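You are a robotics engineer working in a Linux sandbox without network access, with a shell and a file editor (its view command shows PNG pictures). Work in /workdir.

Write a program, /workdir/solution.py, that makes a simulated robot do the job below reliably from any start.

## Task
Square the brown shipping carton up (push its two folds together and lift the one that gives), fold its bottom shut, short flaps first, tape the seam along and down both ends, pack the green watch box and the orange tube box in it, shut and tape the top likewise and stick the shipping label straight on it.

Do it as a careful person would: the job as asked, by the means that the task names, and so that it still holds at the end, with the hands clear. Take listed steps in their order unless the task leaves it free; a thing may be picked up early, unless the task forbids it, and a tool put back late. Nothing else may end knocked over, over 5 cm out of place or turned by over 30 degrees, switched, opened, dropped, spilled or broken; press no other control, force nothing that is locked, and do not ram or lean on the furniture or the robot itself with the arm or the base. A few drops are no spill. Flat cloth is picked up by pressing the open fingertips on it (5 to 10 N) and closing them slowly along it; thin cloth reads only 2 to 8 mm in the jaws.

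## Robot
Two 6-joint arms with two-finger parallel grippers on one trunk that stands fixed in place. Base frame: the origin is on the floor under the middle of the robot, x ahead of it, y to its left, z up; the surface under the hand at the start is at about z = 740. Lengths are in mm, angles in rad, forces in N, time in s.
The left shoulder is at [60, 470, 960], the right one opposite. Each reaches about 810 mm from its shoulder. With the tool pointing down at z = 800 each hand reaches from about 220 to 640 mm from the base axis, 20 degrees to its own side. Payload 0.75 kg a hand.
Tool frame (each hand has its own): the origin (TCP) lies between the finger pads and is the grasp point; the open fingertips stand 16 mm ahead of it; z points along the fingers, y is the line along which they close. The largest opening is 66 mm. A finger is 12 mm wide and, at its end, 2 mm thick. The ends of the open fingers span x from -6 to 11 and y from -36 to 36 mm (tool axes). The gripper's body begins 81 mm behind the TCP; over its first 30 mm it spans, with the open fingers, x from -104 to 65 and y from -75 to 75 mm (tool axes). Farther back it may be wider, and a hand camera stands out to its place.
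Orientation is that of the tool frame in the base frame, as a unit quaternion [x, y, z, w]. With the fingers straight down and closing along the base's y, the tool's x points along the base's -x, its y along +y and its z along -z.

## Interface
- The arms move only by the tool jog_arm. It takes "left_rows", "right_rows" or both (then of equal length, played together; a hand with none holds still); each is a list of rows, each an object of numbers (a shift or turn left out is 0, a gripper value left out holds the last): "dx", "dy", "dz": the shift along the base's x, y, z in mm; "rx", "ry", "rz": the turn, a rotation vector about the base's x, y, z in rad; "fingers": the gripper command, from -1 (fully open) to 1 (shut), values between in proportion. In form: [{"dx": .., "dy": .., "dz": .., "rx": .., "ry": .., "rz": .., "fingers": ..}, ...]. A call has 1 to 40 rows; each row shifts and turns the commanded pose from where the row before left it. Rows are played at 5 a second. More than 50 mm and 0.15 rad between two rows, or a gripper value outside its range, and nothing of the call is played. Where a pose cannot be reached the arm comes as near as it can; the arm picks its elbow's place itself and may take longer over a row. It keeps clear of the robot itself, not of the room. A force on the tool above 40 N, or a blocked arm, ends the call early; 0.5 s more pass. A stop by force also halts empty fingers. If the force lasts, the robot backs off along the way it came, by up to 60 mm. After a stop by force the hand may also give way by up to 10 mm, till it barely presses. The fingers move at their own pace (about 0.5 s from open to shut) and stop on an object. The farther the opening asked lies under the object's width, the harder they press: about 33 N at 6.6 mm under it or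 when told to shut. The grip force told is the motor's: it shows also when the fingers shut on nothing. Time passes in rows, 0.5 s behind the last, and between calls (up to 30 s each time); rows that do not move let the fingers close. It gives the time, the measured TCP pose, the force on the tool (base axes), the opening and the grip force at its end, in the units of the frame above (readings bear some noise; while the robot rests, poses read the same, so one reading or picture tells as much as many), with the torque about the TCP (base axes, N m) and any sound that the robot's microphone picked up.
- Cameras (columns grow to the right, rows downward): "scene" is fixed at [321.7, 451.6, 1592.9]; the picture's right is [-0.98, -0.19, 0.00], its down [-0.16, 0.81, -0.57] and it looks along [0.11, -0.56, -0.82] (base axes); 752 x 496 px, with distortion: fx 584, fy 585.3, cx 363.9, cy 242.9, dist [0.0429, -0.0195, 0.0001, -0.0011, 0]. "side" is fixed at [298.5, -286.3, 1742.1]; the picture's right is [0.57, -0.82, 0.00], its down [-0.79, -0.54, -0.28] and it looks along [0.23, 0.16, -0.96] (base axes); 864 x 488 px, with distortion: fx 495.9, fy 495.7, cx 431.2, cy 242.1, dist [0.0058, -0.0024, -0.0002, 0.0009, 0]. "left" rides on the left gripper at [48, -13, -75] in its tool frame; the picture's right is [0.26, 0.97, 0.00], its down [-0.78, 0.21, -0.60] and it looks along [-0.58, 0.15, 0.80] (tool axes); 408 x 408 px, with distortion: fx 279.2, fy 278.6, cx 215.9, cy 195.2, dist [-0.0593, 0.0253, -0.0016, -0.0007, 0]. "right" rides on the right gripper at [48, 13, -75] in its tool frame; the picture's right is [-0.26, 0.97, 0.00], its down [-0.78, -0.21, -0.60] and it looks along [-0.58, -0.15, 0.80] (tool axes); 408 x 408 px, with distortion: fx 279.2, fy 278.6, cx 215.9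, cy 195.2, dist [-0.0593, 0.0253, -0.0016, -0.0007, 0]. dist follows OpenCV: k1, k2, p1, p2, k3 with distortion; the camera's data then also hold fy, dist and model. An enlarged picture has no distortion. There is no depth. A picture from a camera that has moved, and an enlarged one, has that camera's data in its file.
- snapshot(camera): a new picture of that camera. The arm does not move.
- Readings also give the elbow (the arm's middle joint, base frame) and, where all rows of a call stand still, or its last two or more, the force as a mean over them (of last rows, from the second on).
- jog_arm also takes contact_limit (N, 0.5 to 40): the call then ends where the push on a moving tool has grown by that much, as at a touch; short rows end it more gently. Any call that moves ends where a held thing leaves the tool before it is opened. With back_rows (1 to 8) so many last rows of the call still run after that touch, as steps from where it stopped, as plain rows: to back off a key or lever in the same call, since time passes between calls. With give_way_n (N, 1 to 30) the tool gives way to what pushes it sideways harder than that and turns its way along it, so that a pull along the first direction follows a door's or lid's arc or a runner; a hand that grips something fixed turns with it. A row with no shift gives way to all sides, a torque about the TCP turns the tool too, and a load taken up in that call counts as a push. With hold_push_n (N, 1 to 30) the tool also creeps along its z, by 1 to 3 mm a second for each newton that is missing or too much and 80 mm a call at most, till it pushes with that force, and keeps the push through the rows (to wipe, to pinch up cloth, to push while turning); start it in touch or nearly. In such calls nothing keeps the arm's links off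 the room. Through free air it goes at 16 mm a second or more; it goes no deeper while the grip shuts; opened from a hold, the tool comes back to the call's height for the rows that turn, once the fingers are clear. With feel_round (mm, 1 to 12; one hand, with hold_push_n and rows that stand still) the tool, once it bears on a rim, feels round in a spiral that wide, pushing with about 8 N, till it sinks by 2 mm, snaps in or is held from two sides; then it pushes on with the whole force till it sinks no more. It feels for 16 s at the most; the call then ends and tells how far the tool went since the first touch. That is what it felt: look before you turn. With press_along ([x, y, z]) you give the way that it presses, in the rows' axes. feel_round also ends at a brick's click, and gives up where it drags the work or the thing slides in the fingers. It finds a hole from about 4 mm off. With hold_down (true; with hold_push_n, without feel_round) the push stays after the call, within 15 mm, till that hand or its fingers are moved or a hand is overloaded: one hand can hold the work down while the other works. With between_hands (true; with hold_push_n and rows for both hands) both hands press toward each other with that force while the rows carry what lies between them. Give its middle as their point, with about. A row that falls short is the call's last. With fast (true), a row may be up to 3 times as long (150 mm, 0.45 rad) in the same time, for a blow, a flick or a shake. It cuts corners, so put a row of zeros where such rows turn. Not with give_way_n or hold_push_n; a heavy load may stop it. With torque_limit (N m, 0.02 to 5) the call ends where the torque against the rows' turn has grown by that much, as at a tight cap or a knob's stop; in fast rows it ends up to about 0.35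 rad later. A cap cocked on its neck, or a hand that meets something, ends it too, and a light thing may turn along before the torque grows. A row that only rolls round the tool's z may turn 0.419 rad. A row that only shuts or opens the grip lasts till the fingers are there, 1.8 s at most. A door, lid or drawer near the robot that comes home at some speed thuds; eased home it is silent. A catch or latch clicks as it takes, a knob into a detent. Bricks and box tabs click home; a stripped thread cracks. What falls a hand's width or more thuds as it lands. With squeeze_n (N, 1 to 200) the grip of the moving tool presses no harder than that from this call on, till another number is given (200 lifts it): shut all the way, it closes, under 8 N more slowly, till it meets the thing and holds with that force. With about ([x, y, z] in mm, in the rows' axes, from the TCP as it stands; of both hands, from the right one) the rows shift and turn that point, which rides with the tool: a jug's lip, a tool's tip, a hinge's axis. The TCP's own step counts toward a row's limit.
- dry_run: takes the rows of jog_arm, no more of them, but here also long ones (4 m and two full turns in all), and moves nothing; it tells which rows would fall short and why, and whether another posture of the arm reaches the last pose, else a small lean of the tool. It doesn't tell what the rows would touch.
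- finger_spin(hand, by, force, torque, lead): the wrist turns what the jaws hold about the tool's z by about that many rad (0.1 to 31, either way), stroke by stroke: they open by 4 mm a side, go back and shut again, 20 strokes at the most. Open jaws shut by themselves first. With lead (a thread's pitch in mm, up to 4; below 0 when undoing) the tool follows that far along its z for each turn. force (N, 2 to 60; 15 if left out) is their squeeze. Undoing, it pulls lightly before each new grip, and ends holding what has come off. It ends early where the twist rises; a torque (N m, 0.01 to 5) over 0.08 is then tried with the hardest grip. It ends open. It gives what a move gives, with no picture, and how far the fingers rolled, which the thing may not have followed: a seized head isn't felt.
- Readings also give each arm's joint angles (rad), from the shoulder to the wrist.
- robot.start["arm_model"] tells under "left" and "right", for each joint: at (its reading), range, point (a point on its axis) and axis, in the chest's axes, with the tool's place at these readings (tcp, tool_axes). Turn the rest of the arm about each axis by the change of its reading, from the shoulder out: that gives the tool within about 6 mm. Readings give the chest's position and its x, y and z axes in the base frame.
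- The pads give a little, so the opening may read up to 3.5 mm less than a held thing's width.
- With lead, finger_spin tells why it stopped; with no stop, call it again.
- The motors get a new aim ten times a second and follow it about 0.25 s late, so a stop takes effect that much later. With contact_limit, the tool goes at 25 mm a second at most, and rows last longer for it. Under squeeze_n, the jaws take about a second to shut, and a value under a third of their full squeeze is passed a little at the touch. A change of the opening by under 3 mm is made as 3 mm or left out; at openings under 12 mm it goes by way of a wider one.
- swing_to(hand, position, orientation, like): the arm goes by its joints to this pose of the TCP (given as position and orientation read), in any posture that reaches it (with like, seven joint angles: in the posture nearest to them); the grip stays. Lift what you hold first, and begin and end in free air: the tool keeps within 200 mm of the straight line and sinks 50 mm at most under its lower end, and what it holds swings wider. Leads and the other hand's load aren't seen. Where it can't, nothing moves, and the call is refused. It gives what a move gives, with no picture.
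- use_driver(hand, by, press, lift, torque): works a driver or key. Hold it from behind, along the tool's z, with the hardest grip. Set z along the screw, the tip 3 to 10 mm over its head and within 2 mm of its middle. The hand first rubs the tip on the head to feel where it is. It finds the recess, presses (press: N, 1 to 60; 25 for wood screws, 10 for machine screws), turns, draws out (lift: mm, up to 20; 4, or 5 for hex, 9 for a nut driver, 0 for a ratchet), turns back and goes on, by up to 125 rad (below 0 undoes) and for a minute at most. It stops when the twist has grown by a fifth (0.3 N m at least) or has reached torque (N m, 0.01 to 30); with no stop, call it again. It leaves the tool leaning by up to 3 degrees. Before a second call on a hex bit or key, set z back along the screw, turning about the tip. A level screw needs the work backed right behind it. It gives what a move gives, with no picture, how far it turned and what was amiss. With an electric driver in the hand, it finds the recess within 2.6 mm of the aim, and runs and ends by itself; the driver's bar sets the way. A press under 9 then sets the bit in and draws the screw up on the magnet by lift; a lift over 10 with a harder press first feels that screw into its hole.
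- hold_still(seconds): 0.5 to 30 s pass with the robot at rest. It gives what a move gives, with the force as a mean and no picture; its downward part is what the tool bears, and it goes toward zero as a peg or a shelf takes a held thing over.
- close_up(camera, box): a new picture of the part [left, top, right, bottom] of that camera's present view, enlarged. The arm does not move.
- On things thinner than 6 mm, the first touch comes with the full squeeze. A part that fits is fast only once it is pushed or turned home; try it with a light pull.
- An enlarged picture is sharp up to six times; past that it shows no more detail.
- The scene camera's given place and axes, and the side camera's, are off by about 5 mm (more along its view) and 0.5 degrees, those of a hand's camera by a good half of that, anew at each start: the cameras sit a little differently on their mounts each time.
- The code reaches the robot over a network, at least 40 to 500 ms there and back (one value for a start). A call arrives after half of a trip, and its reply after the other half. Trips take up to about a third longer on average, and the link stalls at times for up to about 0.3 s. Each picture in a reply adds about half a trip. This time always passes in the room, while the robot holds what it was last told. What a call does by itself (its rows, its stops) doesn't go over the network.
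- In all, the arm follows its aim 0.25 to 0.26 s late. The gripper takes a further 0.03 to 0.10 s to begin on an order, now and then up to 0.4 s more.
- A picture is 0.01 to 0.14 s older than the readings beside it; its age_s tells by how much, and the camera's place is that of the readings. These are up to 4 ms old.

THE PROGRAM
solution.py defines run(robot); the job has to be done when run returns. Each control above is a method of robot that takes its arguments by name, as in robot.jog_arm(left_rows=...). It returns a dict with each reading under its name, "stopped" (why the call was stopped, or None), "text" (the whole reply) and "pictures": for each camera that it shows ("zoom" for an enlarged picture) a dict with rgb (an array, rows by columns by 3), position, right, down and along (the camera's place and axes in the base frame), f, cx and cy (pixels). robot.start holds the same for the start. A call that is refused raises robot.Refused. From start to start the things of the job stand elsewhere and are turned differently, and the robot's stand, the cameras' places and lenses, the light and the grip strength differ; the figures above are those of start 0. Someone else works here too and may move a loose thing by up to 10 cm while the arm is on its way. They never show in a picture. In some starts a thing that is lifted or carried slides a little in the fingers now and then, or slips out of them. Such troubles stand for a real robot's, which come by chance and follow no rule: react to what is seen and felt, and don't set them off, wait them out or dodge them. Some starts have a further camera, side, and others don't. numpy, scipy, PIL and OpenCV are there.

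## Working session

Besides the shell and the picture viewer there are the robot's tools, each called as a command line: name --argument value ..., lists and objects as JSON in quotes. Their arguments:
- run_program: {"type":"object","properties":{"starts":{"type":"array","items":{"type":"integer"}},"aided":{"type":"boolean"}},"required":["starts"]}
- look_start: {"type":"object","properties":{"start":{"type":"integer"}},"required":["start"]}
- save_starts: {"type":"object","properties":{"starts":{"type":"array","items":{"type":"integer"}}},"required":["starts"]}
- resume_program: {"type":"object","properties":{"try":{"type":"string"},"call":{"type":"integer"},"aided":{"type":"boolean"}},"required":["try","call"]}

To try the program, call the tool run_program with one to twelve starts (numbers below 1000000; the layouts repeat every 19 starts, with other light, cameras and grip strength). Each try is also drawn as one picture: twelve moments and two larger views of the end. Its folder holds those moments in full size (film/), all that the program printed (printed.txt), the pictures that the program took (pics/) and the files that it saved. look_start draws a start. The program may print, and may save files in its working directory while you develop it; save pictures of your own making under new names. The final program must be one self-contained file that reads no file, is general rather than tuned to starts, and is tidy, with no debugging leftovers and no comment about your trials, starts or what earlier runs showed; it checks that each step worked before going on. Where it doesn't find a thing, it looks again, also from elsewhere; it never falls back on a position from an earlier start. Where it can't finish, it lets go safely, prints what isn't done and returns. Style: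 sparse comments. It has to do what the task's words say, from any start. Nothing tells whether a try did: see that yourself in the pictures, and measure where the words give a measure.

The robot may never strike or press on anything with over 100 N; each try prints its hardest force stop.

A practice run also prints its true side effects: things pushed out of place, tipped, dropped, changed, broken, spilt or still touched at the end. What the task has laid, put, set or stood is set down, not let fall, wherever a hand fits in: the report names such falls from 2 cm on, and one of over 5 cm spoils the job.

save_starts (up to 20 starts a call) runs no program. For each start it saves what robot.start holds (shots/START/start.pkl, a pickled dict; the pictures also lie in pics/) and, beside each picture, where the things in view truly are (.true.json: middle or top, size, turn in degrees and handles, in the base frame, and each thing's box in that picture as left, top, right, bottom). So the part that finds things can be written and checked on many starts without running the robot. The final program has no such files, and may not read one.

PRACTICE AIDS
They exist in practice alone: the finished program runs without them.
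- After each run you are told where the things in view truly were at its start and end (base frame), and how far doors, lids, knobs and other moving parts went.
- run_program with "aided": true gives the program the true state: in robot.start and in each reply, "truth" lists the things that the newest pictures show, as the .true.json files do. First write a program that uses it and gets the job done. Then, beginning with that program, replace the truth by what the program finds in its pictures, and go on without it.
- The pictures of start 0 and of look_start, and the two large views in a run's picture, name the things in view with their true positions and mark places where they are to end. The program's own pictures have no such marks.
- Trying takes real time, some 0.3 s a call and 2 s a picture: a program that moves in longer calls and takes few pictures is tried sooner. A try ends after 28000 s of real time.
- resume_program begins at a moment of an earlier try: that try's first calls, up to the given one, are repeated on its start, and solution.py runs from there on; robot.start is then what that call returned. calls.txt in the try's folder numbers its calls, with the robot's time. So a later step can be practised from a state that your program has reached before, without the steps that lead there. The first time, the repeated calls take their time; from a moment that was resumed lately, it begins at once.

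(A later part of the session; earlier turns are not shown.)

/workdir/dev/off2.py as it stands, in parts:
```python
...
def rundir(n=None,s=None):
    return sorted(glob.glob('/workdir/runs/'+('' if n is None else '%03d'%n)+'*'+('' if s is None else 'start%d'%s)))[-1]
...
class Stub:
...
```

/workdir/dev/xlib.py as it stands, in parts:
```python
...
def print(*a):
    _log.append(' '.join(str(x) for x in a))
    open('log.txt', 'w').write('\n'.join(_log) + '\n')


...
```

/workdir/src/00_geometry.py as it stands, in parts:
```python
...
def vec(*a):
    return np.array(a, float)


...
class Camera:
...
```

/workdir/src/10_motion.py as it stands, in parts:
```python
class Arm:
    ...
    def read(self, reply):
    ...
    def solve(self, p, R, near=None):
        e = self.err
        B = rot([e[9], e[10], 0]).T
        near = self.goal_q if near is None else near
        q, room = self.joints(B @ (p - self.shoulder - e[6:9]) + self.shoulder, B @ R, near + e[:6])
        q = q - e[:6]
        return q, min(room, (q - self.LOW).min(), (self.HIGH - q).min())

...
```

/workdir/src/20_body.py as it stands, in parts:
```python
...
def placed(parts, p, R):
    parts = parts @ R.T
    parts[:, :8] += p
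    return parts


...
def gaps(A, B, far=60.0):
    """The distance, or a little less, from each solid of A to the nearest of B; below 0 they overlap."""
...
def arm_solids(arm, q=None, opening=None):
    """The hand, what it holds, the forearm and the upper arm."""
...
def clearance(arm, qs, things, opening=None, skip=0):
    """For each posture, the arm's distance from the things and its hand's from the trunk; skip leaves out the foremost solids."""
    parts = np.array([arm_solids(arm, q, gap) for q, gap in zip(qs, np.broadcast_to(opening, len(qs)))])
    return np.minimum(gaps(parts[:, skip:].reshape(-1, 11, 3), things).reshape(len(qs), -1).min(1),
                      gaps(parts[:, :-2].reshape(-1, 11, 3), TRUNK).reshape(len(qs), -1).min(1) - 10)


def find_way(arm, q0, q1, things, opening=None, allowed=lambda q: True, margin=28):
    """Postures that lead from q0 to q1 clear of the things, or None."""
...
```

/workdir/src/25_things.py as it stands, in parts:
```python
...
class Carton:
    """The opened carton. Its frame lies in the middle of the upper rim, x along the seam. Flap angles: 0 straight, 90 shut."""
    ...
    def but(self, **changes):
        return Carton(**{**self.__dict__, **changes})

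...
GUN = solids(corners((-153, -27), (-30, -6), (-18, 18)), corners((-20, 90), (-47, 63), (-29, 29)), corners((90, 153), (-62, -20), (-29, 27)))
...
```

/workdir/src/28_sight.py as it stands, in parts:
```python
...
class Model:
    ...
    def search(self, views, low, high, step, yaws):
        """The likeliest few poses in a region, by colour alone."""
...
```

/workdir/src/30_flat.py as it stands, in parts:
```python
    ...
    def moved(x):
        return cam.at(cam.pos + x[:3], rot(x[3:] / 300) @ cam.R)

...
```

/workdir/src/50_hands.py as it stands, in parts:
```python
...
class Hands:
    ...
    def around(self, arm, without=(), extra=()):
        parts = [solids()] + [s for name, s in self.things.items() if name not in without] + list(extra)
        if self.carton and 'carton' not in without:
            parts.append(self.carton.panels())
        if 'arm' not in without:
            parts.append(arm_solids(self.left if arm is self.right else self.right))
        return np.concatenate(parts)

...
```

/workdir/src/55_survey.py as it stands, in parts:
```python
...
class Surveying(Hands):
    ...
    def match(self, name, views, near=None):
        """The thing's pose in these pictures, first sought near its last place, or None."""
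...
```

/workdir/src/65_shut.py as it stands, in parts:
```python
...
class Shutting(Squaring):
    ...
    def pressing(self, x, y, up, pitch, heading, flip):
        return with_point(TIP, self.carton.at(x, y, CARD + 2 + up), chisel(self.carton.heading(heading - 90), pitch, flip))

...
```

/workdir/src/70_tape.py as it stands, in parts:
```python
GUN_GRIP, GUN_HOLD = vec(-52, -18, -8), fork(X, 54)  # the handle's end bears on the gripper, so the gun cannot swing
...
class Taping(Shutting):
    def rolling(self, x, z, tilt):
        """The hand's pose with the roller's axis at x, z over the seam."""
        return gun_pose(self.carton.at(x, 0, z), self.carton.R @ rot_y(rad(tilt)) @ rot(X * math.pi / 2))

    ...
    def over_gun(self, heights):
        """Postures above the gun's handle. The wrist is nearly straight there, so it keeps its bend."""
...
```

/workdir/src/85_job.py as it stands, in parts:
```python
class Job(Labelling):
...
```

View /workdir/v/a.png

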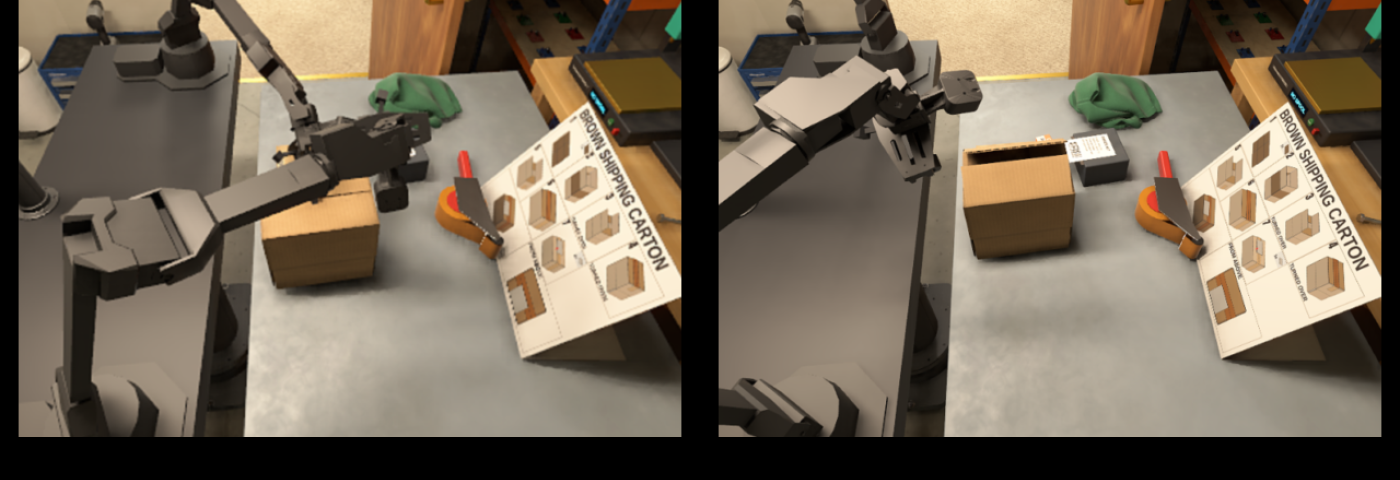

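```bash
cd /workdir && python3 - <<'E'
import glob,re
for d in sorted(glob.glob('runs/057*')):
    L=open(d+'/log.txt').read().split('\n'); out=[]
    for a,b in zip(L,L[1:]):
        if 'off in gun' in b:
            tag=a.split(' t=')[0].strip()
            if tag in('gun','ready','aside','taped') :
                m=re.search(r'off in gun \[(.*?)\] turn \[(.*?)\]',b); out.append('%s(%s|%s)'%(tag[0],','.join(m[1].split()),','.join('%.0f'%float(x) for x in m[2].split()[1:])))
    print(d[-7:],' '.join(out))
E
grep -B12 -A3 "no free way" runs/057_start7/log.txt | cut -c1-200 | head -40
```

```text
_start1 g(-2,6,-2|-0,2) r(-3,7,-3|1,2) a(-2,7,-5|3,3) t(-4,1,9|-1,1) g(2,5,-3|0,2) r(0,4,-1|1,2) a(2,8,-2|2,3) t(-5,-25,19|-4,-6) g(0,6,-1|-0,2) r(-1,7,-2|1,2) a(0,7,-1|1,2) t(-2,-1,12|-2,1) g(-1,5,-3|0,2) r(-1,6,0|1,2) a(0,7,-3|2,2) t(-1,2,7|-0,2)
start10 g(2,4,-3|0,1) r(6,6,7|-1,2) a(7,13,-1|1,4) t(-1,-15,24|-6,-4)
start11 g(-5,0,5|-2,-0) r(-3,-1,6|-2,0) a(-1,4,4|-0,2) t(-5,-6,15|-4,-1) g(-1,6,1|-0,2) g(-3,9,0|0,2) g(-1,9,0|0,2) r(0,5,2|0,2) a(1,9,-2|1,3) t(-2,-5,15|-4,-1) g(0,10,-3|1,3) r(2,7,-2|1,3) a(3,11,-4|2,4) t(3,4,4|-0,2)
start15 g(2,7,-3|1,2) r(2,9,-2|1,3) a(2,11,-1|1,4) t(1,3,7|-1,1) g(-3,6,-3|1,2) r(-5,4,-13|3,2) a(-4,4,-13|3,2) t(-6,-6,-4|0,-1)
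start16 g(4,6,0|-0,2) r(2,5,-1|-0,2) a(3,7,-5|2,3) t(4,3,3|0,2) g(1,7,-5|1,2) r(-1,6,-7|2,2) a(1,9,-4|1,3) t(0,1,4|0,1)
_start2 g(-3,-1,1|-0,-0) r(-2,0,2|-0,0) a(-1,4,-6|2,2) t(-3,-8,7|-2,-2) g(-5,-4,-1|0,-1) r(-3,-1,-15|3,0) a(-2,3,-14|3,1) t(-4,-6,-12|2,-2) g(-2,5,2|-0,2) r(-2,2,-10|2,1) a(-1,2,-12|3,1) t(5,-2,-6|1,-1)
_start3 g(-2,7,0|0,2) r(-2,3,1|0,2) a(-2,6,-1|1,2) t(-6,-14,11|-3,-4)
_start5 g(-5,4,-7|2,1) r(-1,2,-6|2,1) a(-1,4,-4|1,2) t(-3,-6,4|-2,-1)
_start6 g(-3,3,5|-2,1) r(0,2,6|-2,1) a(1,7,3|-0,2) t(-4,-16,11|-3,-4) g(-5,-2,6|-2,-0) r(-4,-4,7|-2,-1) a(-1,4,0|0,2) t(-2,3,5|-1,2) g(-3,0,5|-2,-0) r(-1,-3,7|-2,-0) a(2,7,-2|1,3) t(1,-1,6|-1,1)
_start7 g(-5,-1,4|-1,-0) g(-2,1,4|-1,0) g(-7,1,-2|0,0)
_start8 g(3,9,-1|0,2) r(3,6,0|0,2) a(5,10,-6|2,4) t(2,-12,19|-5,-3)
_start9 g(-5,3,-2|1,1) r(104,-55,-22|0,-26) a(187,-21,-34|1,-38) t(387,-82,-11|0,-56)
fold 56 56 t=448 L [-4 42 40] [-3  7  6] R [ 20 -31  29] [-4 -7  4] op 0.0 [ 371 -105  922] yaw 3 tilt 0 skew 2 [93 46 94 60] [0 1 0 1]
fold 67 67 t=450 L [-4 34 30] [-3  6  4] R [ 21 -28  22] [-1 -6  5] op 0.0 [ 372 -103  922] yaw 3 tilt 0 skew 1 [93 60 94 69] [0 2 0 0]
fold 78 78 t=451 L [-5 28 19] [-3  7  4] R [ 21 -24  12] [ 0 -3  6] op 0.0 [ 372 -102  922] yaw 3 tilt 0 skew 1 [93 73 94 80] [0 3 0 0]
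fold 90 90 t=452 L [-5 27 11] [2 1 6] R [ 21 -19   3] [ 1 -2  6] op 0.0 [ 372 -103  922] yaw 3 tilt 0 skew 1 [93 82 94 90] [0 2 0 0]
folded     t=454 L [-4 27  8] [1 1 6] R [ 21 -19   2] [ 0 -2 14] op 0.0 [ 372 -103  922] yaw 3 tilt 0 skew 1 [93 86 94 90] [0 3 0 0]
palm       t=457 L [ -6 -13   3] [-3  6 12] R [ 21 -19   2] [-1 -3 11] op 0.0 [ 372 -103  922] yaw 3 tilt 0 skew 1 [94 88 96 91] [0 2 0 0]
  fit  views 3 clear 0.44 shown 2.6 err [ 2 -1  0] 0 skew 1 [-3  2 -1 -1]
seen       t=462 L [ -6 -13   3] [-1  4 10] R [-153 -161  216] [ 0  0 -2] op 66.0 [ 372 -104  922] yaw 3 tilt 0 skew 1 [95 88 97 91] [0 2 0 1]
  match gun     [ 436 -442]   18 views 4 clear 0.48 shown 3.3 like 0.70 err [4 3] 1
  match gun     [ 436 -442]   17 views 4 clear 0.39 shown 2.0 like 0.54 err [4 2] 0
gun        t=490 L [ -6 -14   3] [ 0  1 11] op 21.6 [ 372 -105  922] yaw 3 tilt 0 skew 1 [95 88 97 91] [0 1 0 1]
      roller [ 180 -349   42] off in gun [-5 -1  4] turn [ 0.1 -0.6 -0.2] T [-0.2  0.1  0. ]
TROUBLE no free way for the right hand
trouble    t=490 L [ -6 -14   3] [ 0  1 11] op 21.6 [ 372 -105  922] yaw 3 tilt 0 skew 1 [95 88 97 91] [0 1 0 1]
      roller [ 180 -349   42] off in gun [-5 -1  4] turn [ 0.1 -0.6 -0.2] T [-0.2  0.1  0. ]
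gun down   t=503 L [ -6 -14   3] [ 1  0 11] op 21.6 [ 372 -105  922] yaw 3 tilt 0 skew 1 [95 88 97 91] [0 1 0 1]
--
fold 64 64 t=555 L [-3 31 30] [-3  5  2] R [ 19 -27  28] [ 0 -1  2] op 0.0 [367 -93 922] yaw 2 tilt 0 skew 2 [93 62 94 63] [0 1 0 1]
fold 73 73 t=557 L [-3 27 22] [-3  4  2] R [ 18 -24  19] [-1 -2  4] op 0.0 [367 -93 922] yaw 2 tilt 0 skew 2 [93 71 94 72] [0 1 0 1]
fold 81 81 t=558 L [-3 25 14] [-3  4  3] R [ 19 -22  13] [-2 -2  3] op 0.0 [368 -93 922] yaw 2 tilt 0 skew 2 [93 80 94 80] [0 1 0 1]
fold 90 90 t=559 L [-3 23  6] [0 2 4] R [ 19 -21   5] [ 0 -1  5] op 0.0 [368 -93 922] yaw 2 tilt 0 skew 2 [93 88 94 88] [0 2 0 1]
folded     t=561 L [-3 23  6] [1 1 5] R [ 19 -21   2] [0 1 8] op 0.0 [368 -93 922] yaw 2 tilt 0 skew 2 [93 88 94 90] [0 1 0 1]
palm       t=564 L [ -4 -17   3] [-3  6 12] R [ 19 -21   2] [-1 -3 10] op 0.0 [368 -94 922] yaw 2 tilt 0 skew 2 [93 87 94 90] [0 0 0 2]
  fit  views 3 clear 0.43 shown 2.3 err [ 1 -1  0] 0 skew -0 [3 3 2 0]
seen       t=569 L [ -4 -17   3] [-1  4 11] R [-117  -73  172] [2 2 1] op 65.8 [368 -95 922] yaw 2 tilt 0 skew 2 [93 87 94 90] [0 0 0 2]
  match gun     [ 435 -443]   17 views 4 clear 0.49 shown 3.3 like 0.78 err [4 3] 1
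  match gun     [ 435 -443]   18 views 4 clear 0.42 shown 2.0 like 0.68 err [4 3] 1
gun        t=598 L [ -4 -17   3] [-1  2 12] op 21.6 [368 -96 922] yaw 2 tilt 0 skew 2 [93 87 94 90] [ 0 -1  0  3]
      roller [ 190 -354   40] off in gun [-2  1  4] turn [ 0.2 -1.1  0.4] T [-0.2  0.4 -0. ]
TROUBLE no free way for the right hand
trouble    t=598 L [ -4 -17   3] [-1  2 12] op 21.6 [368 -96 922] yaw 2 tilt 0 skew 2 [93 87 94 90] [ 0 -1  0  3]
      roller [ 190 -354   40] off in gun [-2  1  4] turn [ 0.2 -1.1  0.4] T [-0.2  0.4 -0. ]
gun down   t=612 L [ -4 -17   3] [ 1  1 12] op 21.6 [368 -96 922] yaw 2 tilt 0 skew 2 [93 87 94 90] [ 0 -1  0  3]
--
fold 64 64 t=661 L [-5 28 29] [-2  4  3] R [ 20 -29  28] [0 0 2] op 0.0 [363 -79 922] yaw 2 tilt 0 skew 2 [93 63 94 62] [0 1 0 1]
fold 73 73 t=663 L [-5 25 22] [-2  4  3] R [ 20 -26  20] [ 1 -2  3] op 0.0 [363 -79 922] yaw 2 tilt 0 skew 2 [93 72 94 71] [0 1 0 1]
fold 81 81 t=664 L [-5 23 15] [-2  3  4] R [ 20 -23  12] [-1 -1  4] op 0.0 [363 -79 922] yaw 2 tilt 0 skew 2 [93 79 94 80] [0 1 0 1]
fold 90 90 t=665 L [-5 21  8] [1 0 5] R [ 20 -22   5] [0 0 5] op 0.0 [363 -79 922] yaw 2 tilt 0 skew 2 [93 86 94 88] [0 1 0 1]
folded     t=667 L [-5 21  5] [-1  0  3] R [ 19 -23   3] [2 2 7] op 0.0 [363 -79 922] yaw 2 tilt 0 skew 2 [93 89 94 90] [0 1 0 1]
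palm       t=670 L [ -4 -18   3] [-3  7 11] R [ 20 -22   2] [ 0 -2  9] op 0.0 [363 -80 922] yaw 2 tilt 0 skew 2 [93 86 94 90] [0 0 0 2]
```

```bash
cd /workdir && cat > dev/corner.py <<'E'
import glob,re,sys
for d in sorted(glob.glob('/workdir/runs/%s*'%sys.argv[1])):
    L=open(d+'/log.txt').read().split('\n'); out=[]; n=0
    for i,(a,b) in enumerate(zip(L,L[1:])):
        if a.startswith('ready'): out=[]; n=1
        if n and a.startswith('  NOTE heard'): out.append('SNAP' if 'snap' in a else '*'*a.count('rip'))
        elif n and 'off in gun' in b:
            tag=a.split(' t=')[0].strip(); tip=re.search(r'R \[(.*?)\]',a); rol=re.search(r'roller \[(.*?)\]',b)[1].split()
            if tip and re.match(r'-?\d',tag):
                t=tip[1].split(); c=tag.split()
                if int(c[1])>-10 and int(c[0])>=int(sys.argv[2] if len(sys.argv)>2 else 30): out.append('%s,%s>%s,%s(%s,%s)'%(c[0],c[1],t[0],t[2],rol[0],rol[2]))
            if tag=='aside' and len(sys.argv)<3: n=0; print(d.split('start')[1],' '.join(out))
        if n and (a.startswith('TROUBLE') or a.startswith('taped')): n=0; print(d.split('start')[1],' '.join(out),a[:30]*a.startswith('TR'))
E
python3 dev/corner.py 057
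```

```text
1 * 116,-5>105,0(119,4) 116,6>100,10(114,13) 113,17>90,14(98,17) 88,17>72,15(80,19) SNAP 70,11>59,9(65,14)
1 116,-5>106,-3(122,-2) 116,6>100,7(116,8) 113,17>87,17(96,17) 88,17>73,17(82,17) ** 70,11>63,12(69,14)
1 * * 116,-5>107,-3(122,0) 116,6>99,7(114,9) 113,17>88,14(96,16) 88,17>73,16(81,18) SNAP 70,11>61,10(68,13)
1 * 116,-5>107,-7(121,-5) 116,6>96,11(111,12) 113,17>92,17(99,18) 88,17>73,16(81,18) SNAP 70,11>61,10(68,14)
10 * * 116,-5>106,-6(121,-11) 116,6>105,6(121,0) * 113,17>100,14(116,9) 88,17>74,21(89,16) * 70,11>64,16(78,15)
11 * * 116,-5>109,1(120,4) 116,6>105,4(115,6) 113,17>86,15(93,17) 88,17>74,17(80,19) ** 70,11>65,14(69,17)
11 SNAP * * 116,-5>109,-6(121,-4) 116,6>100,8(112,9) 113,17>86,18(93,18) 88,17>72,17(81,17) * 70,11>62,11(71,13)
11 SNAP * * 116,-5>109,-8(120,-8) 116,6>101,9(112,9) 113,17>87,16(100,14) 88,17>72,17(83,16) * 70,11>66,12(77,13)
15 116,-5>108,-3(121,-4) 116,6>102,8(113,7) * 113,17>102,8(114,8) 88,17>76,16(87,16) * 70,11>65,12(76,14)
15 * 116,-5>113,-7(120,-3) 116,6>103,10(111,14) 113,17>88,17(93,21) 88,17>74,16(79,20) * 70,11>63,9(67,14)
16 * * * 116,-5>110,-3(122,-4) * 116,6>104,9(115,7) 113,17>94,17(100,15) 88,17>75,16(80,16) * 70,11>68,14(74,14) *
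16 * SNAP * 116,-5>109,-7(121,-5) 116,6>100,10(113,10) 113,17>91,18(98,18) 88,17>74,17(82,19) * 70,11>64,12(73,14)
2 * * 116,-5>108,2(118,3) 116,6>103,7(113,8) 113,17>101,12(112,13) 88,17>74,16(79,17) ** 70,11>61,12(67,14)
2 116,-5>113,-3(120,0) 116,6>104,8(111,11) 113,17>100,12(102,14) 88,17>77,12(79,14) ** 70,11>65,11(65,13)
2 * SNAP * * 116,-5>111,-5(122,-4) 116,6>103,9(112,10) 113,17>89,18(92,19) 88,17>73,17(77,18) ** 70,11>65,12(67,14)
3 * * ** 116,-5>104,4(117,6) 116,6>101,11(115,13) 113,17>98,13(108,15) 88,17>74,14(81,17) ** 70,11>65,12(71,17)
5 * * 116,-5>113,0(121,2) * 116,6>107,9(115,10) 113,17>100,15(104,17) 88,17>76,15(80,17) ** 70,11>65,14(67,17)
6 * * 116,-5>108,2(119,3) 116,6>103,7(115,7) 113,17>102,9(113,10) 88,17>77,16(83,17) * 70,11>67,12(71,14)
6 * * * 116,-5>109,0(120,3) 116,6>100,8(110,10) 113,17>96,14(101,15) 88,17>77,15(82,17) * 70,11>65,10(71,13) *
6 * SNAP * * 116,-5>107,-6(121,-6) * 116,6>99,10(113,10) 113,17>88,19(100,18) 88,17>74,18(84,17) * 70,11>66,15(74,16)
8 * * 116,-5>109,-6(120,-9) * 116,6>105,8(117,4) 113,17>92,20(101,17) 88,17>76,20(86,16) * 70,11>67,14(77,14)
9 116,-5>92,-4(110,-168) 116,6>93,7(110,-168) 113,17>93,17(111,-168) 88,17>78,20(112,-169) 70,11>58,7(116,-172)
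```

```bash
cd /workdir && cat dev/sim.py dev/simall; cat src/28_*
```

```text
# kinematic stub: runs solution.py's run() without physics
import sys,pickle,json,glob,numpy as np
from scipy.spatial.transform import Rotation
src=open('/workdir/solution.py').read(); G={'__name__':'sol'}
import os; os.makedirs('/tmp/sim%d'%os.getpid()); os.chdir('/tmp/sim%d'%os.getpid()); exec(compile(src,'solution.py','exec'),G)
s=int(sys.argv[1]) if len(sys.argv)>1 else 0
class Robot:
    class Refused(Exception): pass
    def __init__(self):
        self.start=pickle.load(open('/workdir/shots/%d/start.pkl'%s,'rb')); T={}
        for f in glob.glob('/workdir/shots/%d/pics/*.true.json'%s):
            for t in json.load(open(f))['things']: T[t['name']]=t
        self.start['truth']=list(T.values()); self.r=dict(self.start); self.r['stopped']=None; self.r['text']=''
    def jog_arm(self,**k):
        rig=G['RIG']
        for h,a in rig.arms.items():
            if h+'_rows' in k:
                q=a.goal_q; p,R=a.chain(q)[:2]
                self.r[h+'_position']=p; self.r[h+'_orientation']=Rotation.from_matrix(R).as_quat(); self.r[h+'_joint angles']=np.insert(q,2,0)
                n=len(k[h+'_rows'])
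                f=k[h+'_rows'][-1].get('fingers')
                if f is not None and k.get('squeeze_n')==10: self.r[h+'_opening']=54 if self.r[h+'_opening']>60 else 37
                elif f is not None: self.r[h+'_opening']=max(21.8 if h=='right' and p[1]<-380 and p[2]<800 else 2.2,33*(1-f))
        self.r['time_s']+=0.2*n+0.7
        return dict(self.r)
    def swing_to(self,hand,position,orientation,like):
        self.r[hand+'_position']=position; self.r[hand+'_orientation']=orientation; self.r[hand+'_joint angles']=like; return dict(self.r)
    def sync(self,a):
        h=a.name; q=a.goal_q; p,R=a.chain(q)[:2]
        self.r[h+'_position']=p; self.r[h+'_orientation']=Rotation.from_matrix(R).as_quat(); self.r[h+'_joint angles']=np.insert(q,2,0); self.r[h+'_opening']=a.opening
    def snapshot(self,camera): return dict(pictures=self.start['pictures'],text='')
    def hold_still(self,seconds): return dict(self.r)
    def close_up(self,camera,box): return dict(pictures={'zoom':self.start['pictures'][camera]},text='')
R0=G['Rig'].__init__
def init(self,robot): R0(self,robot); G['RIG']=self
G['Rig'].__init__=init
G['SIM']=True; G['LAYOUT']=pickle.load(open('/workdir/v/layouts.pkl','rb'))[s%19]; G['ARGS']=sys.argv[2:]
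try: G['run'](Robot())
except G['Trouble'] as e: pass
finally: os.system('rm -rf /tmp/sim%d'%os.getpid()); print('\n'.join(G['_log']))
#!/bin/bash
# simall "starts" [args]
st=${1:-$(seq 0 18)}; shift
echo $st | tr ' ' '\n' | xargs -P2 -I{} sh -c "OMP_NUM_THREADS=1 python3 /workdir/dev/sim.py {} $* > /tmp/sim_{}.log 2>&1"


def sample(image, uv, order=1):
    return map_coordinates(image, [uv[..., 1], uv[..., 0]], order=order)


def ramp(value, low, high):
    return np.clip((value - low) / (high - low), 0, 1)


def on_table(pose, P):
    """Points of a thing that lies at pose (x, y, yaw); pose may be a stack of poses."""
    pose, P = np.asarray(pose, float), np.asarray(P, float)
    x, y, yaw = np.moveaxis(pose, -1, 0)[(..., *[None] * (P.ndim - 1))]
    c, s = np.cos(yaw), np.sin(yaw)
    return np.stack([x + c * P[..., 0] - s * P[..., 1], y + s * P[..., 0] + c * P[..., 1], TABLE + P[..., 2] + 0 * x], -1)


def raw_tones(cam):
    L = np.log(cv2.GaussianBlur(cam.rgb.astype(np.float32), (0, 0), 0.7) + 4)
    return np.dstack([L[..., 0] - L[..., 2], L[..., 1] - (L[..., 0] + L[..., 2]) / 2, L.mean(2)])


def table_tone(cam, free):
    uv = cam.project(corners(range(300, 620, 6), range(-600, 300, 6), (TABLE,)))
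    u, v = uv[sample(free, uv, 0) > 0].round().astype(int).T
    tones = raw_tones(cam)[v, u] if len(u) > 150 else raw_tones(cam)[free > 0]
    return np.median(tones[tones[:, 0] < np.percentile(tones[:, 0], 15) + 0.15], 0)


class View:
    """A picture's colours against the table's grey, each from 0 to 1, and its edges."""

    def __init__(self, cam, free, grey):
        self.cam, self.free, self.grey = cam, free, grey
        self.tones = tones = (raw_tones(cam) - grey).astype(np.float32)
        warm, green, light = np.moveaxis(tones, 2, 0)
        lit, pale = ramp(light, -2.2, -1.6), ramp(warm, 0.36, 0.24) * ramp(green, 0.2, 0.1)
        self.colours = {'brown': ramp(warm, 0.24, 0.4) * ramp(green, -0.2, -0.1) * ramp(green, 0.4, 0.3) * lit,
                        'orange': ramp(warm, 0.72, 0.95) * ramp(green, -0.25, -0.15) * lit,
                        'red': ramp(warm, 0.6, 0.9) * ramp(green, -0.2, -0.3) * lit,
                        'green': ramp(green - 0.25 * warm, 0.15, 0.3) * lit,
                        'white': ramp(light, -0.1, 0.25) * pale,
                        'dark': ramp(light, -0.15, -0.45) * pale}
        self.colours['card'] = self.colours['brown'] * (1 - self.colours['orange'])
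        for name in GOODS:  # white letters break these colours up
            self.colours[name] = cv2.morphologyEx(self.colours[name], cv2.MORPH_CLOSE, np.ones((9, 9)))
        gx, gy = (cv2.Sobel(tones * np.float32([1.5, 2.5, 1]), -1, *d, scale=1 / 8) for d in ((1, 0), (0, 1)))
        self.tensor = [(a * b).sum(2) for a, b in ((gx, gx), (gx, gy), (gy, gy))]

    def without(self, parts):
        view = copy.copy(self)
        view.free = self.free * ~paint(self.cam, parts, 2)
        return view

    def likeness(self, weights):
        return (weights.get('else', 0) + sum(w * self.colours[name] for name, w in weights.items() if name != 'else')) * self.free

    def contrast(self, P, along):
        """How clear an edge runs through each point, from 0 to 1, and whether the point shows."""
        uv = self.cam.project(P)
        t = self.cam.project(P + along) - uv
        xx, xy, yy = (sample(image, uv) for image in self.tensor)
        square = (t ** 2).sum(-1) + 1e-9
        across = (xx * t[..., 1] ** 2 - 2 * xy * t[..., 0] * t[..., 1] + yy * t[..., 0] ** 2) / square
        strength = np.sqrt(np.maximum(0, across - 2 * (xx + yy - across)))
        return strength / (strength + 0.06), sample(self.free, uv, 0)


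def lines(ends, step=7):
    """Points along these lines, and their directions."""
    rows = [np.r_[p, unit(np.subtract(b, a))] for a, b in ends for p in np.linspace(a, b, int(math.dist(a, b) / step) + 2)[1:-1]]
    return np.array(rows)


def block_edges(parts, step=7):
    first, second = np.array([(i, i | k) for k in (1, 2, 4) for i in range(8) if not i & k]).T
    A, D = parts[:, first].reshape(-1, 3), (parts[:, second] - parts[:, first]).reshape(-1, 3)
    length = np.linalg.norm(D, axis=1)
    count = np.where(length > 10, np.ceil(length / step), 0).astype(int)
    i = np.repeat(np.arange(len(A)), count)
    t = (np.arange(len(i)) - (np.cumsum(count) - count)[i] + 0.5) / count[i]
    return np.c_[A[i] + t[:, None] * D[i], D[i] / length[i, None]]


def circle(x, y, z, radius, count):
    return np.array([(x + radius * math.cos(a), y + radius * math.sin(a), z, -math.sin(a), math.cos(a), 0) for a in np.arange(count) * 2 * math.pi / count])


def hidden(eye, P, parts):
    """Which points lie behind these blocks."""
    axes = parts[:, 8:]
    spans = axes @ parts[:, :8].transpose(0, 2, 1)
    start, run = np.einsum('kij,nj->nki', axes, P), np.einsum('kij,nj->nki', axes, eye - P) + 1e-9
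    t = np.stack([(spans.min(2) + 0.6 - start) / run, (spans.max(2) - 0.6 - start) / run])
    return (np.maximum(t.min(0).max(2), 0) < t.max(0).min(2)).any(1)


def poses_round(pose, step, turn, n, turns=None):
    turns = n if turns is None else turns
    return pose + corners(*[np.arange(-k, k + 1) * d for k, d in ((n, step), (n, step), (turns, turn))])


class Model:
    """A thing's look. patches: (points, weights of the colours there); edges: points and directions; body: blocks that hide its edges."""

    def __init__(self, patches, edges, body=solids()):
        self.patches, self.edges, self.body = patches, edges, body
        self.radius = np.linalg.norm(edges[:, :2], axis=1).max()

    def colour_score(self, views, poses, thin=1):
        total = 0
        for P, weights in self.patches:
            P = P[::thin]
            for view in views:
                image = view.likeness(weights)
                total += np.concatenate([sample(image, view.cam.project(on_table(some, P)), int(thin == 1)).mean(1)
                                         for some in np.array_split(poses, len(poses) // 4000 + 1)])
        return total

    def resemblance(self, views, pose):
        """The share of the best possible colour score that the thing reaches, where it shows."""
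        best = sum((max(0, *[w for name, w in weights.items() if name != 'else']) + weights.get('else', 0))
                   * sample(view.free, view.cam.project(on_table(pose, P)), 0).mean() for P, weights in self.patches for view in views)
        return self.colour_score(views, pose[None])[0] / max(best, 0.05)

    def edge_score(self, views, poses):
        """The edges' clearness, summed over the views, and how much of them shows."""
        total, shown = 0, 0
        for view in views:
            middle = poses[len(poses) // 2]
            E = self.edges[~hidden(rot_z(-middle[2]) @ (view.cam.pos - on_table(middle, 0 * Z)), self.edges[:, :3], self.body)]
            P = on_table(poses, E[:, :3])
            clear, free = view.contrast(P, on_table(poses, E[:, :3] + E[:, 3:]) - P)
            total, shown = total + ((clear - 0.15) * free).mean(1), shown + free.mean(1)
        return total, shown

    def search(self, views, low, high, step, yaws):
        """The likeliest few poses in a region, by colour alone."""
        poses = corners(np.arange(low[0], high[0], step), np.arange(low[1], high[1], step), yaws)
        score, found = self.colour_score(views, poses, 3), []
        for _ in range(4):
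            found.append(poses[score.argmax()])
            score[np.linalg.norm((poses - found[-1]) * (1, 1, self.radius), axis=1) < 3 * step] = -9
        return found

    def fit(self, views, guesses, reach=12.0):
        """The best pose near the guesses, the clearness of its edges there and how much of them shows."""
        fits = []
        for pose in guesses:
            step = reach / 3
            while step > 0.2:
                poses = poses_round(pose, step, step / self.radius, 3 if step > 1.2 else 1)
                edges, shown = self.edge_score(views, poses) if step < 5 else (0, 0)
                score = self.colour_score(views, poses) + 2 * edges
                pose, step = poses[score.argmax()], step / 2
            fits.append((score.max(), pose, edges[score.argmax()] / max(shown[score.argmax()], 0.01), shown[score.argmax()]))
        return max(fits, key=lambda fit: fit[0])[1:]


def grid(x, y, z, step):
    return corners(*[np.linspace(a, b, max(2, round((b - a) / step) + 1)) for a, b in (x, y)], (z,))


def ring(x, y, z, step=20):
    P = corners(x, y, (z,))[[0, 1, 3, 2, 0]]
    return lines(zip(P, P[1:]), step)


def box_model(name, floor=BOARD[2]):
    """Its top is printed: half in its colour, half in white."""
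    (x, y, _), top = GOODS[name] / 2, floor + GOODS[name][2]
    body = block((floor + top) / 2 * Z, np.eye(3), GOODS[name])
    return Model([(grid((3 - x, x - 3), (5, y - 2), top, 5), {name: 1.9, 'else': -0.4}),
                  (grid((3 - x, x - 3), (2 - y, -2), top, 7), {'white': 0.4, name: -0.4, 'brown': -0.5, 'dark': -0.3, 'else': 0.1}),
                  (ring((-x - 28, x + 28), (-y - 28, y + 28), (floor + top) / 2)[:, :3], {name: -1})], block_edges(body, 5), body)


def leaflet_model():
    (low, a), (high, b), half = (-96, 0), (80, 265), 210
    face = np.array([(low + t * (high - low), y, t * b) for t in np.linspace(0.04, 0.8, 5) for y in np.linspace(6 - half, half - 6, 12)])
    beside = np.vstack([face[::12] - 22 * Y, face[11::12] + 22 * Y, face[:12] * (1, 1, 0) - 25 * X])
    rim = [(high, half, b), (low, half, a), (low, -half, a), (high, -half, b)]
    return Model([(face, {'white': 2, 'card': 0.8, 'else': -0.8}), (beside, {'white': -1})], lines(zip(rim, rim[1:]), 12))


def gun_model():
    handle = solids(corners((-153, -27), (-29, -7), (11, 47)))
    return Model([(circle(35, 8, 58, 24, 18)[:, :3], {'red': 2, 'else': -1}), (circle(35, 8, 54, 48, 18)[:, :3], {'orange': 1, 'else': -0.5}),
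                  (grid((-148, -60), (-25, -11), 47, 8), {'red': 2, 'else': -1})],
                 np.vstack([circle(35, 8, 54, 54.5, 30), circle(35, 8, 58, 38, 20), block_edges(handle)]), handle)


def label_model(z=FEEDER[2]):
    """On its dark feeder, or higher up on the carton."""
    x, y = np.outer(LABEL / 2, (-1, 1))
    round_it = (corners(range(-25, 80, 8), (-52, -45, 45, 52), (z,)), {'dark': 2, 'else': -1}) if z == FEEDER[2] else (ring(x * 1.15, y * 1.2, z)[:, :3], {'brown': 1, 'else': -0.5})
    return Model([(grid(x * 0.9, y * 0.9, z, 12), {'white': 1.5, 'else': -0.5}), round_it], ring(x, y, z, 5))


def board_model():
    x, y = np.outer(BOARD[:2] / 2, (-1, 1))
    return Model([(grid(x * 0.94, y * 0.94, BOARD[2], 20), {'card': 2, 'else': -1}), (ring(x * 1.1, y * 1.1, 0)[:, :3], {'card': -1})], ring(x, y, BOARD[2]))


def flat_model():
    E, N = flat_outline()
    return Model([(grid((-172, 172), (-118, 118), 9, 35), {'card': 2, 'else': -1}), (ring((-190, 190), (-139, 139), 5, 30)[:, :3], {'card': -1})],
                 np.c_[E, np.cross(N, Z)])


def inner_points(parts, step):
    parts = parts.copy()
    parts[:, :8] = 0.92 * parts[:, :8] + 0.08 * parts[:, :8].mean(1, keepdims=True)
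    return block_edges(parts, step)[::2, :3]


def carton_model(box):
    body = box.but(p=(box.p[2] - TABLE) * Z, R=np.eye(3)).panels()
    return Model([(inner_points(body, 40), {'brown': 4, 'else': -3})], block_edges(body, 10), body)


def panel_score(views, box, which):
    """How well these panels of the carton agree with the pictures."""
    body = box.panels()
    E, P, total = block_edges(body[which], 6), inner_points(body[which], 20), 0
    for view in views:
        clear, free = view.contrast(E[:, :3], E[:, 3:])
        uv = view.cam.project(P)
        total += ((clear - 0.17) * free * ~hidden(view.cam.pos, E[:, :3], body)).sum()
        total -= 2 * ((1 - sample(view.colours['brown'], uv)) * sample(view.free, uv, 0) * ~hidden(view.cam.pos, P, box.solid())).sum()
    return total


def tape_edge(views, box, sign):
    """For each view, how well an edge of the tape shows from point to point beside the seam."""
    for view in views:
        P = np.array([[box.at(x, sign * y, CARD) for x in range(-99, 100, 6)] for y in range(20, 29)])
        clear, free = view.contrast(P, box.R[:, 0])
        yield max((clear - 0.17) * free, key=np.sum)


def fit_carton(views, box, wide=False, bends=True):
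    """The carton's place, skew and flap angles that fit best, the clearness of its edges and how much of them shows."""
    def place(box, guesses, reach):
        pose, clear, shown = carton_model(box).fit(views, guesses, reach)
        return box.moved(pose), clear, shown

    def bend(side, angles):
        def score(a):
            tape = 2 * max(0, sum(c.sum() for c in tape_edge(views, box, 2 - side))) if a == 90 else 0
            return tape + panel_score(views, box.but(upper=np.where(np.arange(4) == side, a, box.upper)), [4 + side]) - min(25, 0.6 * abs(a - expected.upper[side]))
        box.upper[side] = max(angles, key=score)

    expected = box
    loose = bends and max(box.lower[LEFT], box.upper[LEFT]) < 80
    guesses = carton_model(box).search(views, box.p - 130, box.p + 130, 12, box.yaw + np.radians(np.arange(-40, 41, 8))) if wide else []
    box, clear, shown = max((place(box.but(skew=box.skew + d), [box.pose] + guesses, 27) for d in ((0, -6, 6) if loose else (0,))), key=lambda fit: fit[1])
    if bends:
        for side in (LEFT, RIGHT):
            bend(side, [*range(-60, 61, 4)] + [90] * int(expected.upper[side] > 80))
        if box.upper[[LEFT, RIGHT]].max() < 80:
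            for side in (FAR, NEAR):
                bend(side, range(-20, 113, 4))
        if loose:
            box.skew = max(box.skew + np.arange(-4, 5), key=lambda a: panel_score(views, box.but(skew=a), np.r_[0:4, 8:12]))
        box, clear, shown = place(box, [box.pose], 9)
    return box, clear, shown
```

```bash
cd /workdir && cat >> dev/off2.py <<'E'
def ckjob(run,s,stage):
    import zlib
    d=pickle.loads(zlib.decompress(open(rundir(run,s)+'/ck%02d.pkl'%stage,'rb').read())); job=Job(Stub(s if s<38 else s%19)); rig=job.rig
    def thaw(v):
        if isinstance(v,tuple) and v and isinstance(v[0],str):
            if v[0]=='Carton': return Carton(**v[1])
            if v[0]=='Arm': return rig.arms[v[1]]
            if v[0]=='Camera':
                cam=Camera.__new__(Camera); cam.__dict__.update(v[1]); cam.rgb=np.zeros(v[2],np.uint8); return cam
        return v
    for h,a in rig.arms.items(): a.__dict__.update({k:thaw(v) for k,v in d['arms'][h].items()})
    rig.fixed_err=d['fixed_err']; rig.fixed={n:thaw(c) for n,c in d['fixed'].items()}
    for k,v in d['job'].items(): setattr(job,k,thaw(v))
    return job
E
cat > /tmp/w1.py <<'E'
exec(open('/workdir/dev/off2.py').read())
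import time
np.set_printoptions(precision=2)
for s in (7,11,1,2):
  for y in (-105,-130):
    j=ckjob(57,s,3); L,R=j.left,j.right
    j.carton=j.carton.moved((372,y,0.05)).but(upper=(90,90,90,90)); j.holding=(12,-1)
    L.q=L.goal_q=L.solve(*j.pressing(-8,-22,0,35,12,-1),vec(.88,.38,1.58,1,.54,.26))[0]; L.opening=0
    R.q=R.goal_q=j.over_gun((130,))[0]; R.opening=22
    R.held=placed(GUN, -GUN_HOLD.T @ GUN_GRIP, GUN_HOLD.T); del j.things['gun']
    q=R.solve(*j.rolling(116.5+28,-62,80),vec(0.8, 0.3, 1.5, 1, 1, 1.5))[0]
    T=j.around(R); parts=arm_solids(R,q); g=gaps(parts,T)
    t=time.time(); w=find_way(R,R.goal_q,q,T,22)
    print(s,y,R.q,q,clearance(R,[R.q,q],T,22),'part',g.argmin(),'of',len(g),'to',T[gaps(T,parts).argmin(),:8].mean(0),w and len(w),'%.1fs'%(time.time()-t), j.poses['leaflet'])
E
python3 /tmp/w1.py
```

```text
Traceback (most recent call last):
  File "/tmp/w1.py", line 14, in <module>
    print(s,y,R.q,q,clearance(R,[R.q,q],T,22),'part',g.argmin(),'of',len(g),'to',T[gaps(T,parts).argmin(),:8].mean(0),w and len(w),'%.1fs'%(time.time()-t), j.poses['leaflet'])
                                                                                                                                                            ~~~~~~~^^^^^^^^^^^
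KeyError: 'leaflet'
```

```bash
cd /workdir && sed -i "s/j.poses\['leaflet'\]/j.poses.get('leaflet')/" /tmp/w1.py && python3 /tmp/w1.py; grep -H "match leaflet" runs/057*/log.txt | cut -c10-120
```

```text
7 -105 [-0.17 -0.12  2.73 -0.65 -0.47  0.14] [0.46 0.49 1.16 0.9  1.09 1.56] [ 4.86 -0.47] part 12 of 16 to [ 860.  -200.   872.5] 3 0.7s None
7 -130 [-0.17 -0.12  2.73 -0.65 -0.47  0.14] [0.42 0.45 1.23 0.92 1.11 1.51] [ 4.86 -0.47] part 12 of 16 to [ 860.  -200.   872.5] 4 0.8s None
11 -105 [-0.69 -0.24  2.88 -0.82 -0.58  0.2 ] [0.43 0.48 1.18 1.   1.09 1.66] [-51.46  14.65] part 13 of 16 to [478.62 -99.73 869.  ] 2 0.2s [ 742.81 -251.88   -0.03]
11 -130 [-0.69 -0.24  2.88 -0.82 -0.58  0.2 ] [0.38 0.44 1.25 1.02 1.11 1.6 ] [-51.46  14.65] part 13 of 16 to [ 478.62 -124.73  869.  ] 2 0.2s [ 742.81 -251.88   -0.03]
1 -105 [-0.43 -0.24  2.94 -0.57 -0.6   0.07] [0.47 0.48 1.18 0.87 1.08 1.64] [-52.33  14.33] part 13 of 16 to [478.62 -99.75 869.  ] 2 0.0s [ 776.56 -173.75    0.01]
1 -130 [-0.43 -0.24  2.94 -0.57 -0.6   0.07] [0.42 0.44 1.25 0.89 1.1  1.59] [-52.33  14.33] part 13 of 16 to [ 478.62 -124.75  869.  ] 2 0.0s [ 776.56 -173.75    0.01]
2 -105 [-0.12 -0.03  2.59 -0.15 -0.36  0.07] [0.44 0.49 1.16 0.97 1.09 1.57] [50.   14.56] part 13 of 16 to [478.62 -99.73 869.  ] 1 0.0s [ 840.62 -129.69    0.05]
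2 -130 [-0.12 -0.03  2.59 -0.15 -0.36  0.07] [0.39 0.45 1.23 0.99 1.11 1.52] [50.   14.56] part 13 of 16 to [ 478.62 -124.73  869.  ] 1 0.0s [ 840.62 -129.69    0.05]
start1/log.txt:  match leaflet [ 783 -171]    0 views 2 clear 0.48 shown 1.6 like 0.54 
start1/log.txt:  match leaflet [ 777 -174]    1 views 8 clear 0.51 shown 4.3 like 0.41 err [ 2 -8] -1
start10/log.txt:  match leaflet [789 -79]    1 views 2 clear 0.35 shown 1.7 like 0.27 
start10/log.txt:  match leaflet [796 -75]    1 views 2 clear 0.45 shown 1.7 like 0.45 err [-1  3] 0
start10/log.txt:  match leaflet [798 -75]    2 views 8 clear 0.45 shown 4.0 like 0.48 err [1 4] 1
start11/log.txt:  match leaflet [ 742 -235]   -3 views 2 clear 0.29 shown 1.8 like 0.44 
start11/log.txt:  match leaflet [ 743 -252]   -2 views 8 clear 0.39 shown 3.5 like 0.31 err [2 9] 1
start15/log.txt:  match leaflet [ 863 -247]   10 views 2 clear 0.34 shown 2.0 like 0.30 
start15/log.txt:  match leaflet [ 861 -242]   11 views 8 clear 0.44 shown 4.4 like 0.24 err [1 3] 1
start16/log.txt:  match leaflet [823 -81]   -4 views 2 clear 0.53 shown 1.4 like 0.53 
start16/log.txt:  match leaflet [818 -84]   -4 views 8 clear 0.46 shown 3.2 like 0.56 err [ 0 -4] -0
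start2/log.txt:  match leaflet [ 848 -136]    2 views 2 clear 0.38 shown 2.0 like 0.37 
start2/log.txt:  match leaflet [ 841 -130]    3 views 8 clear 0.40 shown 4.4 like 0.20 err [2 9] 1
start3/log.txt:  match leaflet [ 838 -248]    3 views 2 clear 0.28 shown 2.0 like 0.20 
start3/log.txt:  match leaflet [ 822 -236]    4 views 2 clear 0.31 shown 2.0 like 0.30 
start3/log.txt:  match leaflet [ 825 -234]    4 views 8 clear 0.40 shown 4.1 like 0.19 err [2 8] 1
start5/log.txt:  match leaflet [ 805 -175]   -8 views 2 clear 0.34 shown 1.9 like 0.32 
start5/log.txt:  match leaflet [ 812 -164]   -8 views 8 clear 0.44 shown 4.0 like 0.38 
start6/log.txt:  match leaflet [ 856 -120]    1 views 2 clear 0.25 shown 2.0 like 0.45 
start6/log.txt:  match leaflet [ 848 -121]   -1 views 6 clear 0.36 shown 4.1 like 0.49 err [ 2 -4] -1
start7/log.txt:  match leaflet [ 803 -144]   -5 views 2 clear 0.32 shown 1.9 like 0.08 
start7/log.txt:  match leaflet [ 811 -143]   -5 views 7 clear 0.16 shown 3.9 like 0.17 
start8/log.txt:  match leaflet [ 811 -288]   10 views 2 clear 0.46 shown 1.8 like 0.45 err [ 0 -9] -1
start8/log.txt:  match leaflet [ 817 -283]   10 views 8 clear 0.47 shown 3.6 like 0.40 err [ 1 -7] -1
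start9/log.txt:  match leaflet [ 822 -173]    5 views 2 clear 0.44 shown 2.0 like 0.47 
start9/log.txt:  match leaflet [ 815 -176]    4 views 8 clear 0.41 shown 4.6 like 0.34 err [1 2] 1
```

```bash
cd /workdir && cat > dev/near.py <<'E'
import glob,re,sys
for d in sorted(glob.glob('/workdir/runs/%s*'%sys.argv[1])):
    L=open(d+'/log.txt').read().split('\n'); out=[]; n=0; rips=0
    for i,(a,b) in enumerate(zip(L,L[1:])):
        if a.startswith('ready'): out=[]; n=1; rips=0
        if a.startswith('  NOTE heard'): rips+=a.count('rip')
        if n and out and a.startswith('  NOTE'): out.append('SNAP' if 'snap' in a else '*'*a.count('rip') or a[7:40])
        elif n and 'off in gun' in b:
            tag=a.split(' t=')[0].strip(); tip=re.search(r'R \[(.*?)\] \[(.*?)\]',a); rol=re.search(r'roller \[(.*?)\]',b)[1].split()
            if tip and re.match(r'-1\d\d',tag):
                t=tip[1].split(); c=tag.split(); out.append('%s,%s(%s,%s,%s)'%(t[0],t[2],*rol))
        if n and a.startswith('taped'): n=0; print(d.split('start')[1],'rips',rips,' '.join(out[1:]))
E
python3 dev/near.py 057; grep -n "allowed" src/* | grep -v "^src/20\|^src/50"
```

```text
1 rips 13 -124,-5(-124,-8,0) -119,-4(-120,-5,1) * -118,-17(-120,-6,-14) * -118,-37(-120,-6,-34) * -118,-54(-121,-6,-51) SNAP
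1 rips 8 -125,-3(-122,-16,2) -123,-5(-120,-12,-2) -110,-16(-123,-23,-32) -108,-34(-122,-23,-52) -108,-51(-123,-22,-69)
1 rips 13 -126,-4(-124,-11,0) -122,-4(-121,-6,1) * -119,-16(-121,-8,-16) * -120,-35(-122,-11,-35) * -119,-52(-122,-12,-53) SNAP
1 rips 12 -126,-4(-122,-9,2) -122,-4(-121,-6,0) * -121,-17(-121,-8,-14) * -121,-36(-120,-7,-32) * -121,-53(-121,-6,-51) SNAP
10 rips 12 -122,2(-109,-8,12) -119,3(-108,-8,12) -96,4(-86,-10,15) * -89,-4(-75,-9,14) -88,-13(-71,-4,16)
11 rips 12 -123,-3(-122,-14,2) -119,-1(-117,-5,4) -113,2(-114,-3,7) -114,-1(-112,0,9) -116,-13(-111,-5,8)
11 rips 12 -121,-2(-117,-17,5) -120,-2(-118,-13,4) -112,-14(-120,-20,-21) -110,-34(-120,-17,-43) -110,-51(-120,-22,-61)
11 rips 12 -123,-2(-118,-3,3) -119,1(-114,3,8) -117,1(-114,6,7) -119,-5(-114,6,6) -122,-15(-112,5,7)
15 rips 11 -124,-1(-120,-9,3) * -124,-7(-121,-6,-4) -122,-17(-119,-3,-15) * -121,-38(-119,-6,-36) * -120,-55(-120,-5,-55) SNAP
15 rips 11 -121,-4(-123,0,1) -116,-5(-120,3,-2) * -114,-17(-121,5,-18) * -112,-37(-121,3,-40) SNAP -112,-54(-120,1,-57) SNAP
16 rips 15 -125,1(-121,-7,1) -125,-7(-122,-5,-7) * -124,-19(-121,-6,-20) * -123,-38(-121,-6,-39) -123,-55(-121,-5,-56) SNAP
16 rips 13 -124,-4(-120,-4,1) * -124,-6(-120,1,0) -122,-19(-120,0,-17) * -122,-38(-120,-4,-36) SNAP -122,-56(-120,-4,-54) SNAP
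2 rips 10 -125,0(-121,-4,6) -121,-2(-119,-2,4) -113,3(-112,3,8) -113,1(-114,4,7) -117,-8(-113,1,7)
2 rips 10 -125,-3(-127,-1,0) -118,-2(-119,3,1) * -114,-14(-121,7,-17) * -113,-35(-120,3,-39) -113,-52(-121,4,-58) SNAP
2 rips 14 -126,-5(-123,2,0) -122,-7(-120,3,-3) * -120,-20(-121,8,-17) -120,-39(-120,5,-36) SNAP -120,-57(-120,2,-55) SNAP
3 rips 13 -125,-2(-127,-15,-1) -118,-5(-121,-13,-4) -111,-15(-120,-11,-22) * -110,-35(-121,-11,-43) -109,-52(-121,-13,-63)
5 rips 14 -123,-3(-123,-6,0) -117,-2(-121,-3,-3) * -114,-14(-121,-4,-19) * -113,-35(-120,-3,-40) -113,-51(-120,-5,-56) SNAP
6 rips 9 * -123,-1(-124,-16,-1) -118,-4(-120,-17,-5) -111,-13(-121,-15,-24) -110,-34(-121,-17,-46) -110,-51(-120,-18,-63)
6 rips 14 -124,-4(-124,-5,1) -119,-3(-120,-4,2) * -120,-17(-122,-1,-15) * -120,-35(-120,0,-31) * -120,-52(-122,-2,-50) SNAP
6 rips 15 -123,-3(-120,-7,-1) -124,-7(-122,-3,-6) * -122,-18(-121,-2,-18) * -122,-38(-121,-8,-39) SNAP -122,-55(-121,-8,-57) SNAP
8 rips 12 -119,4(-108,-2,13) -113,5(-104,-2,12) -95,6(-86,-6,15) * -89,-4(-76,-2,13) -87,-17(-70,-3,15)
9 rips 0 -127,6(151,-46,-191) -120,4(156,-46,-192) -105,-1(161,-47,-193) -104,-21(162,-46,-193) -104,-39(161,-46,-193)
```

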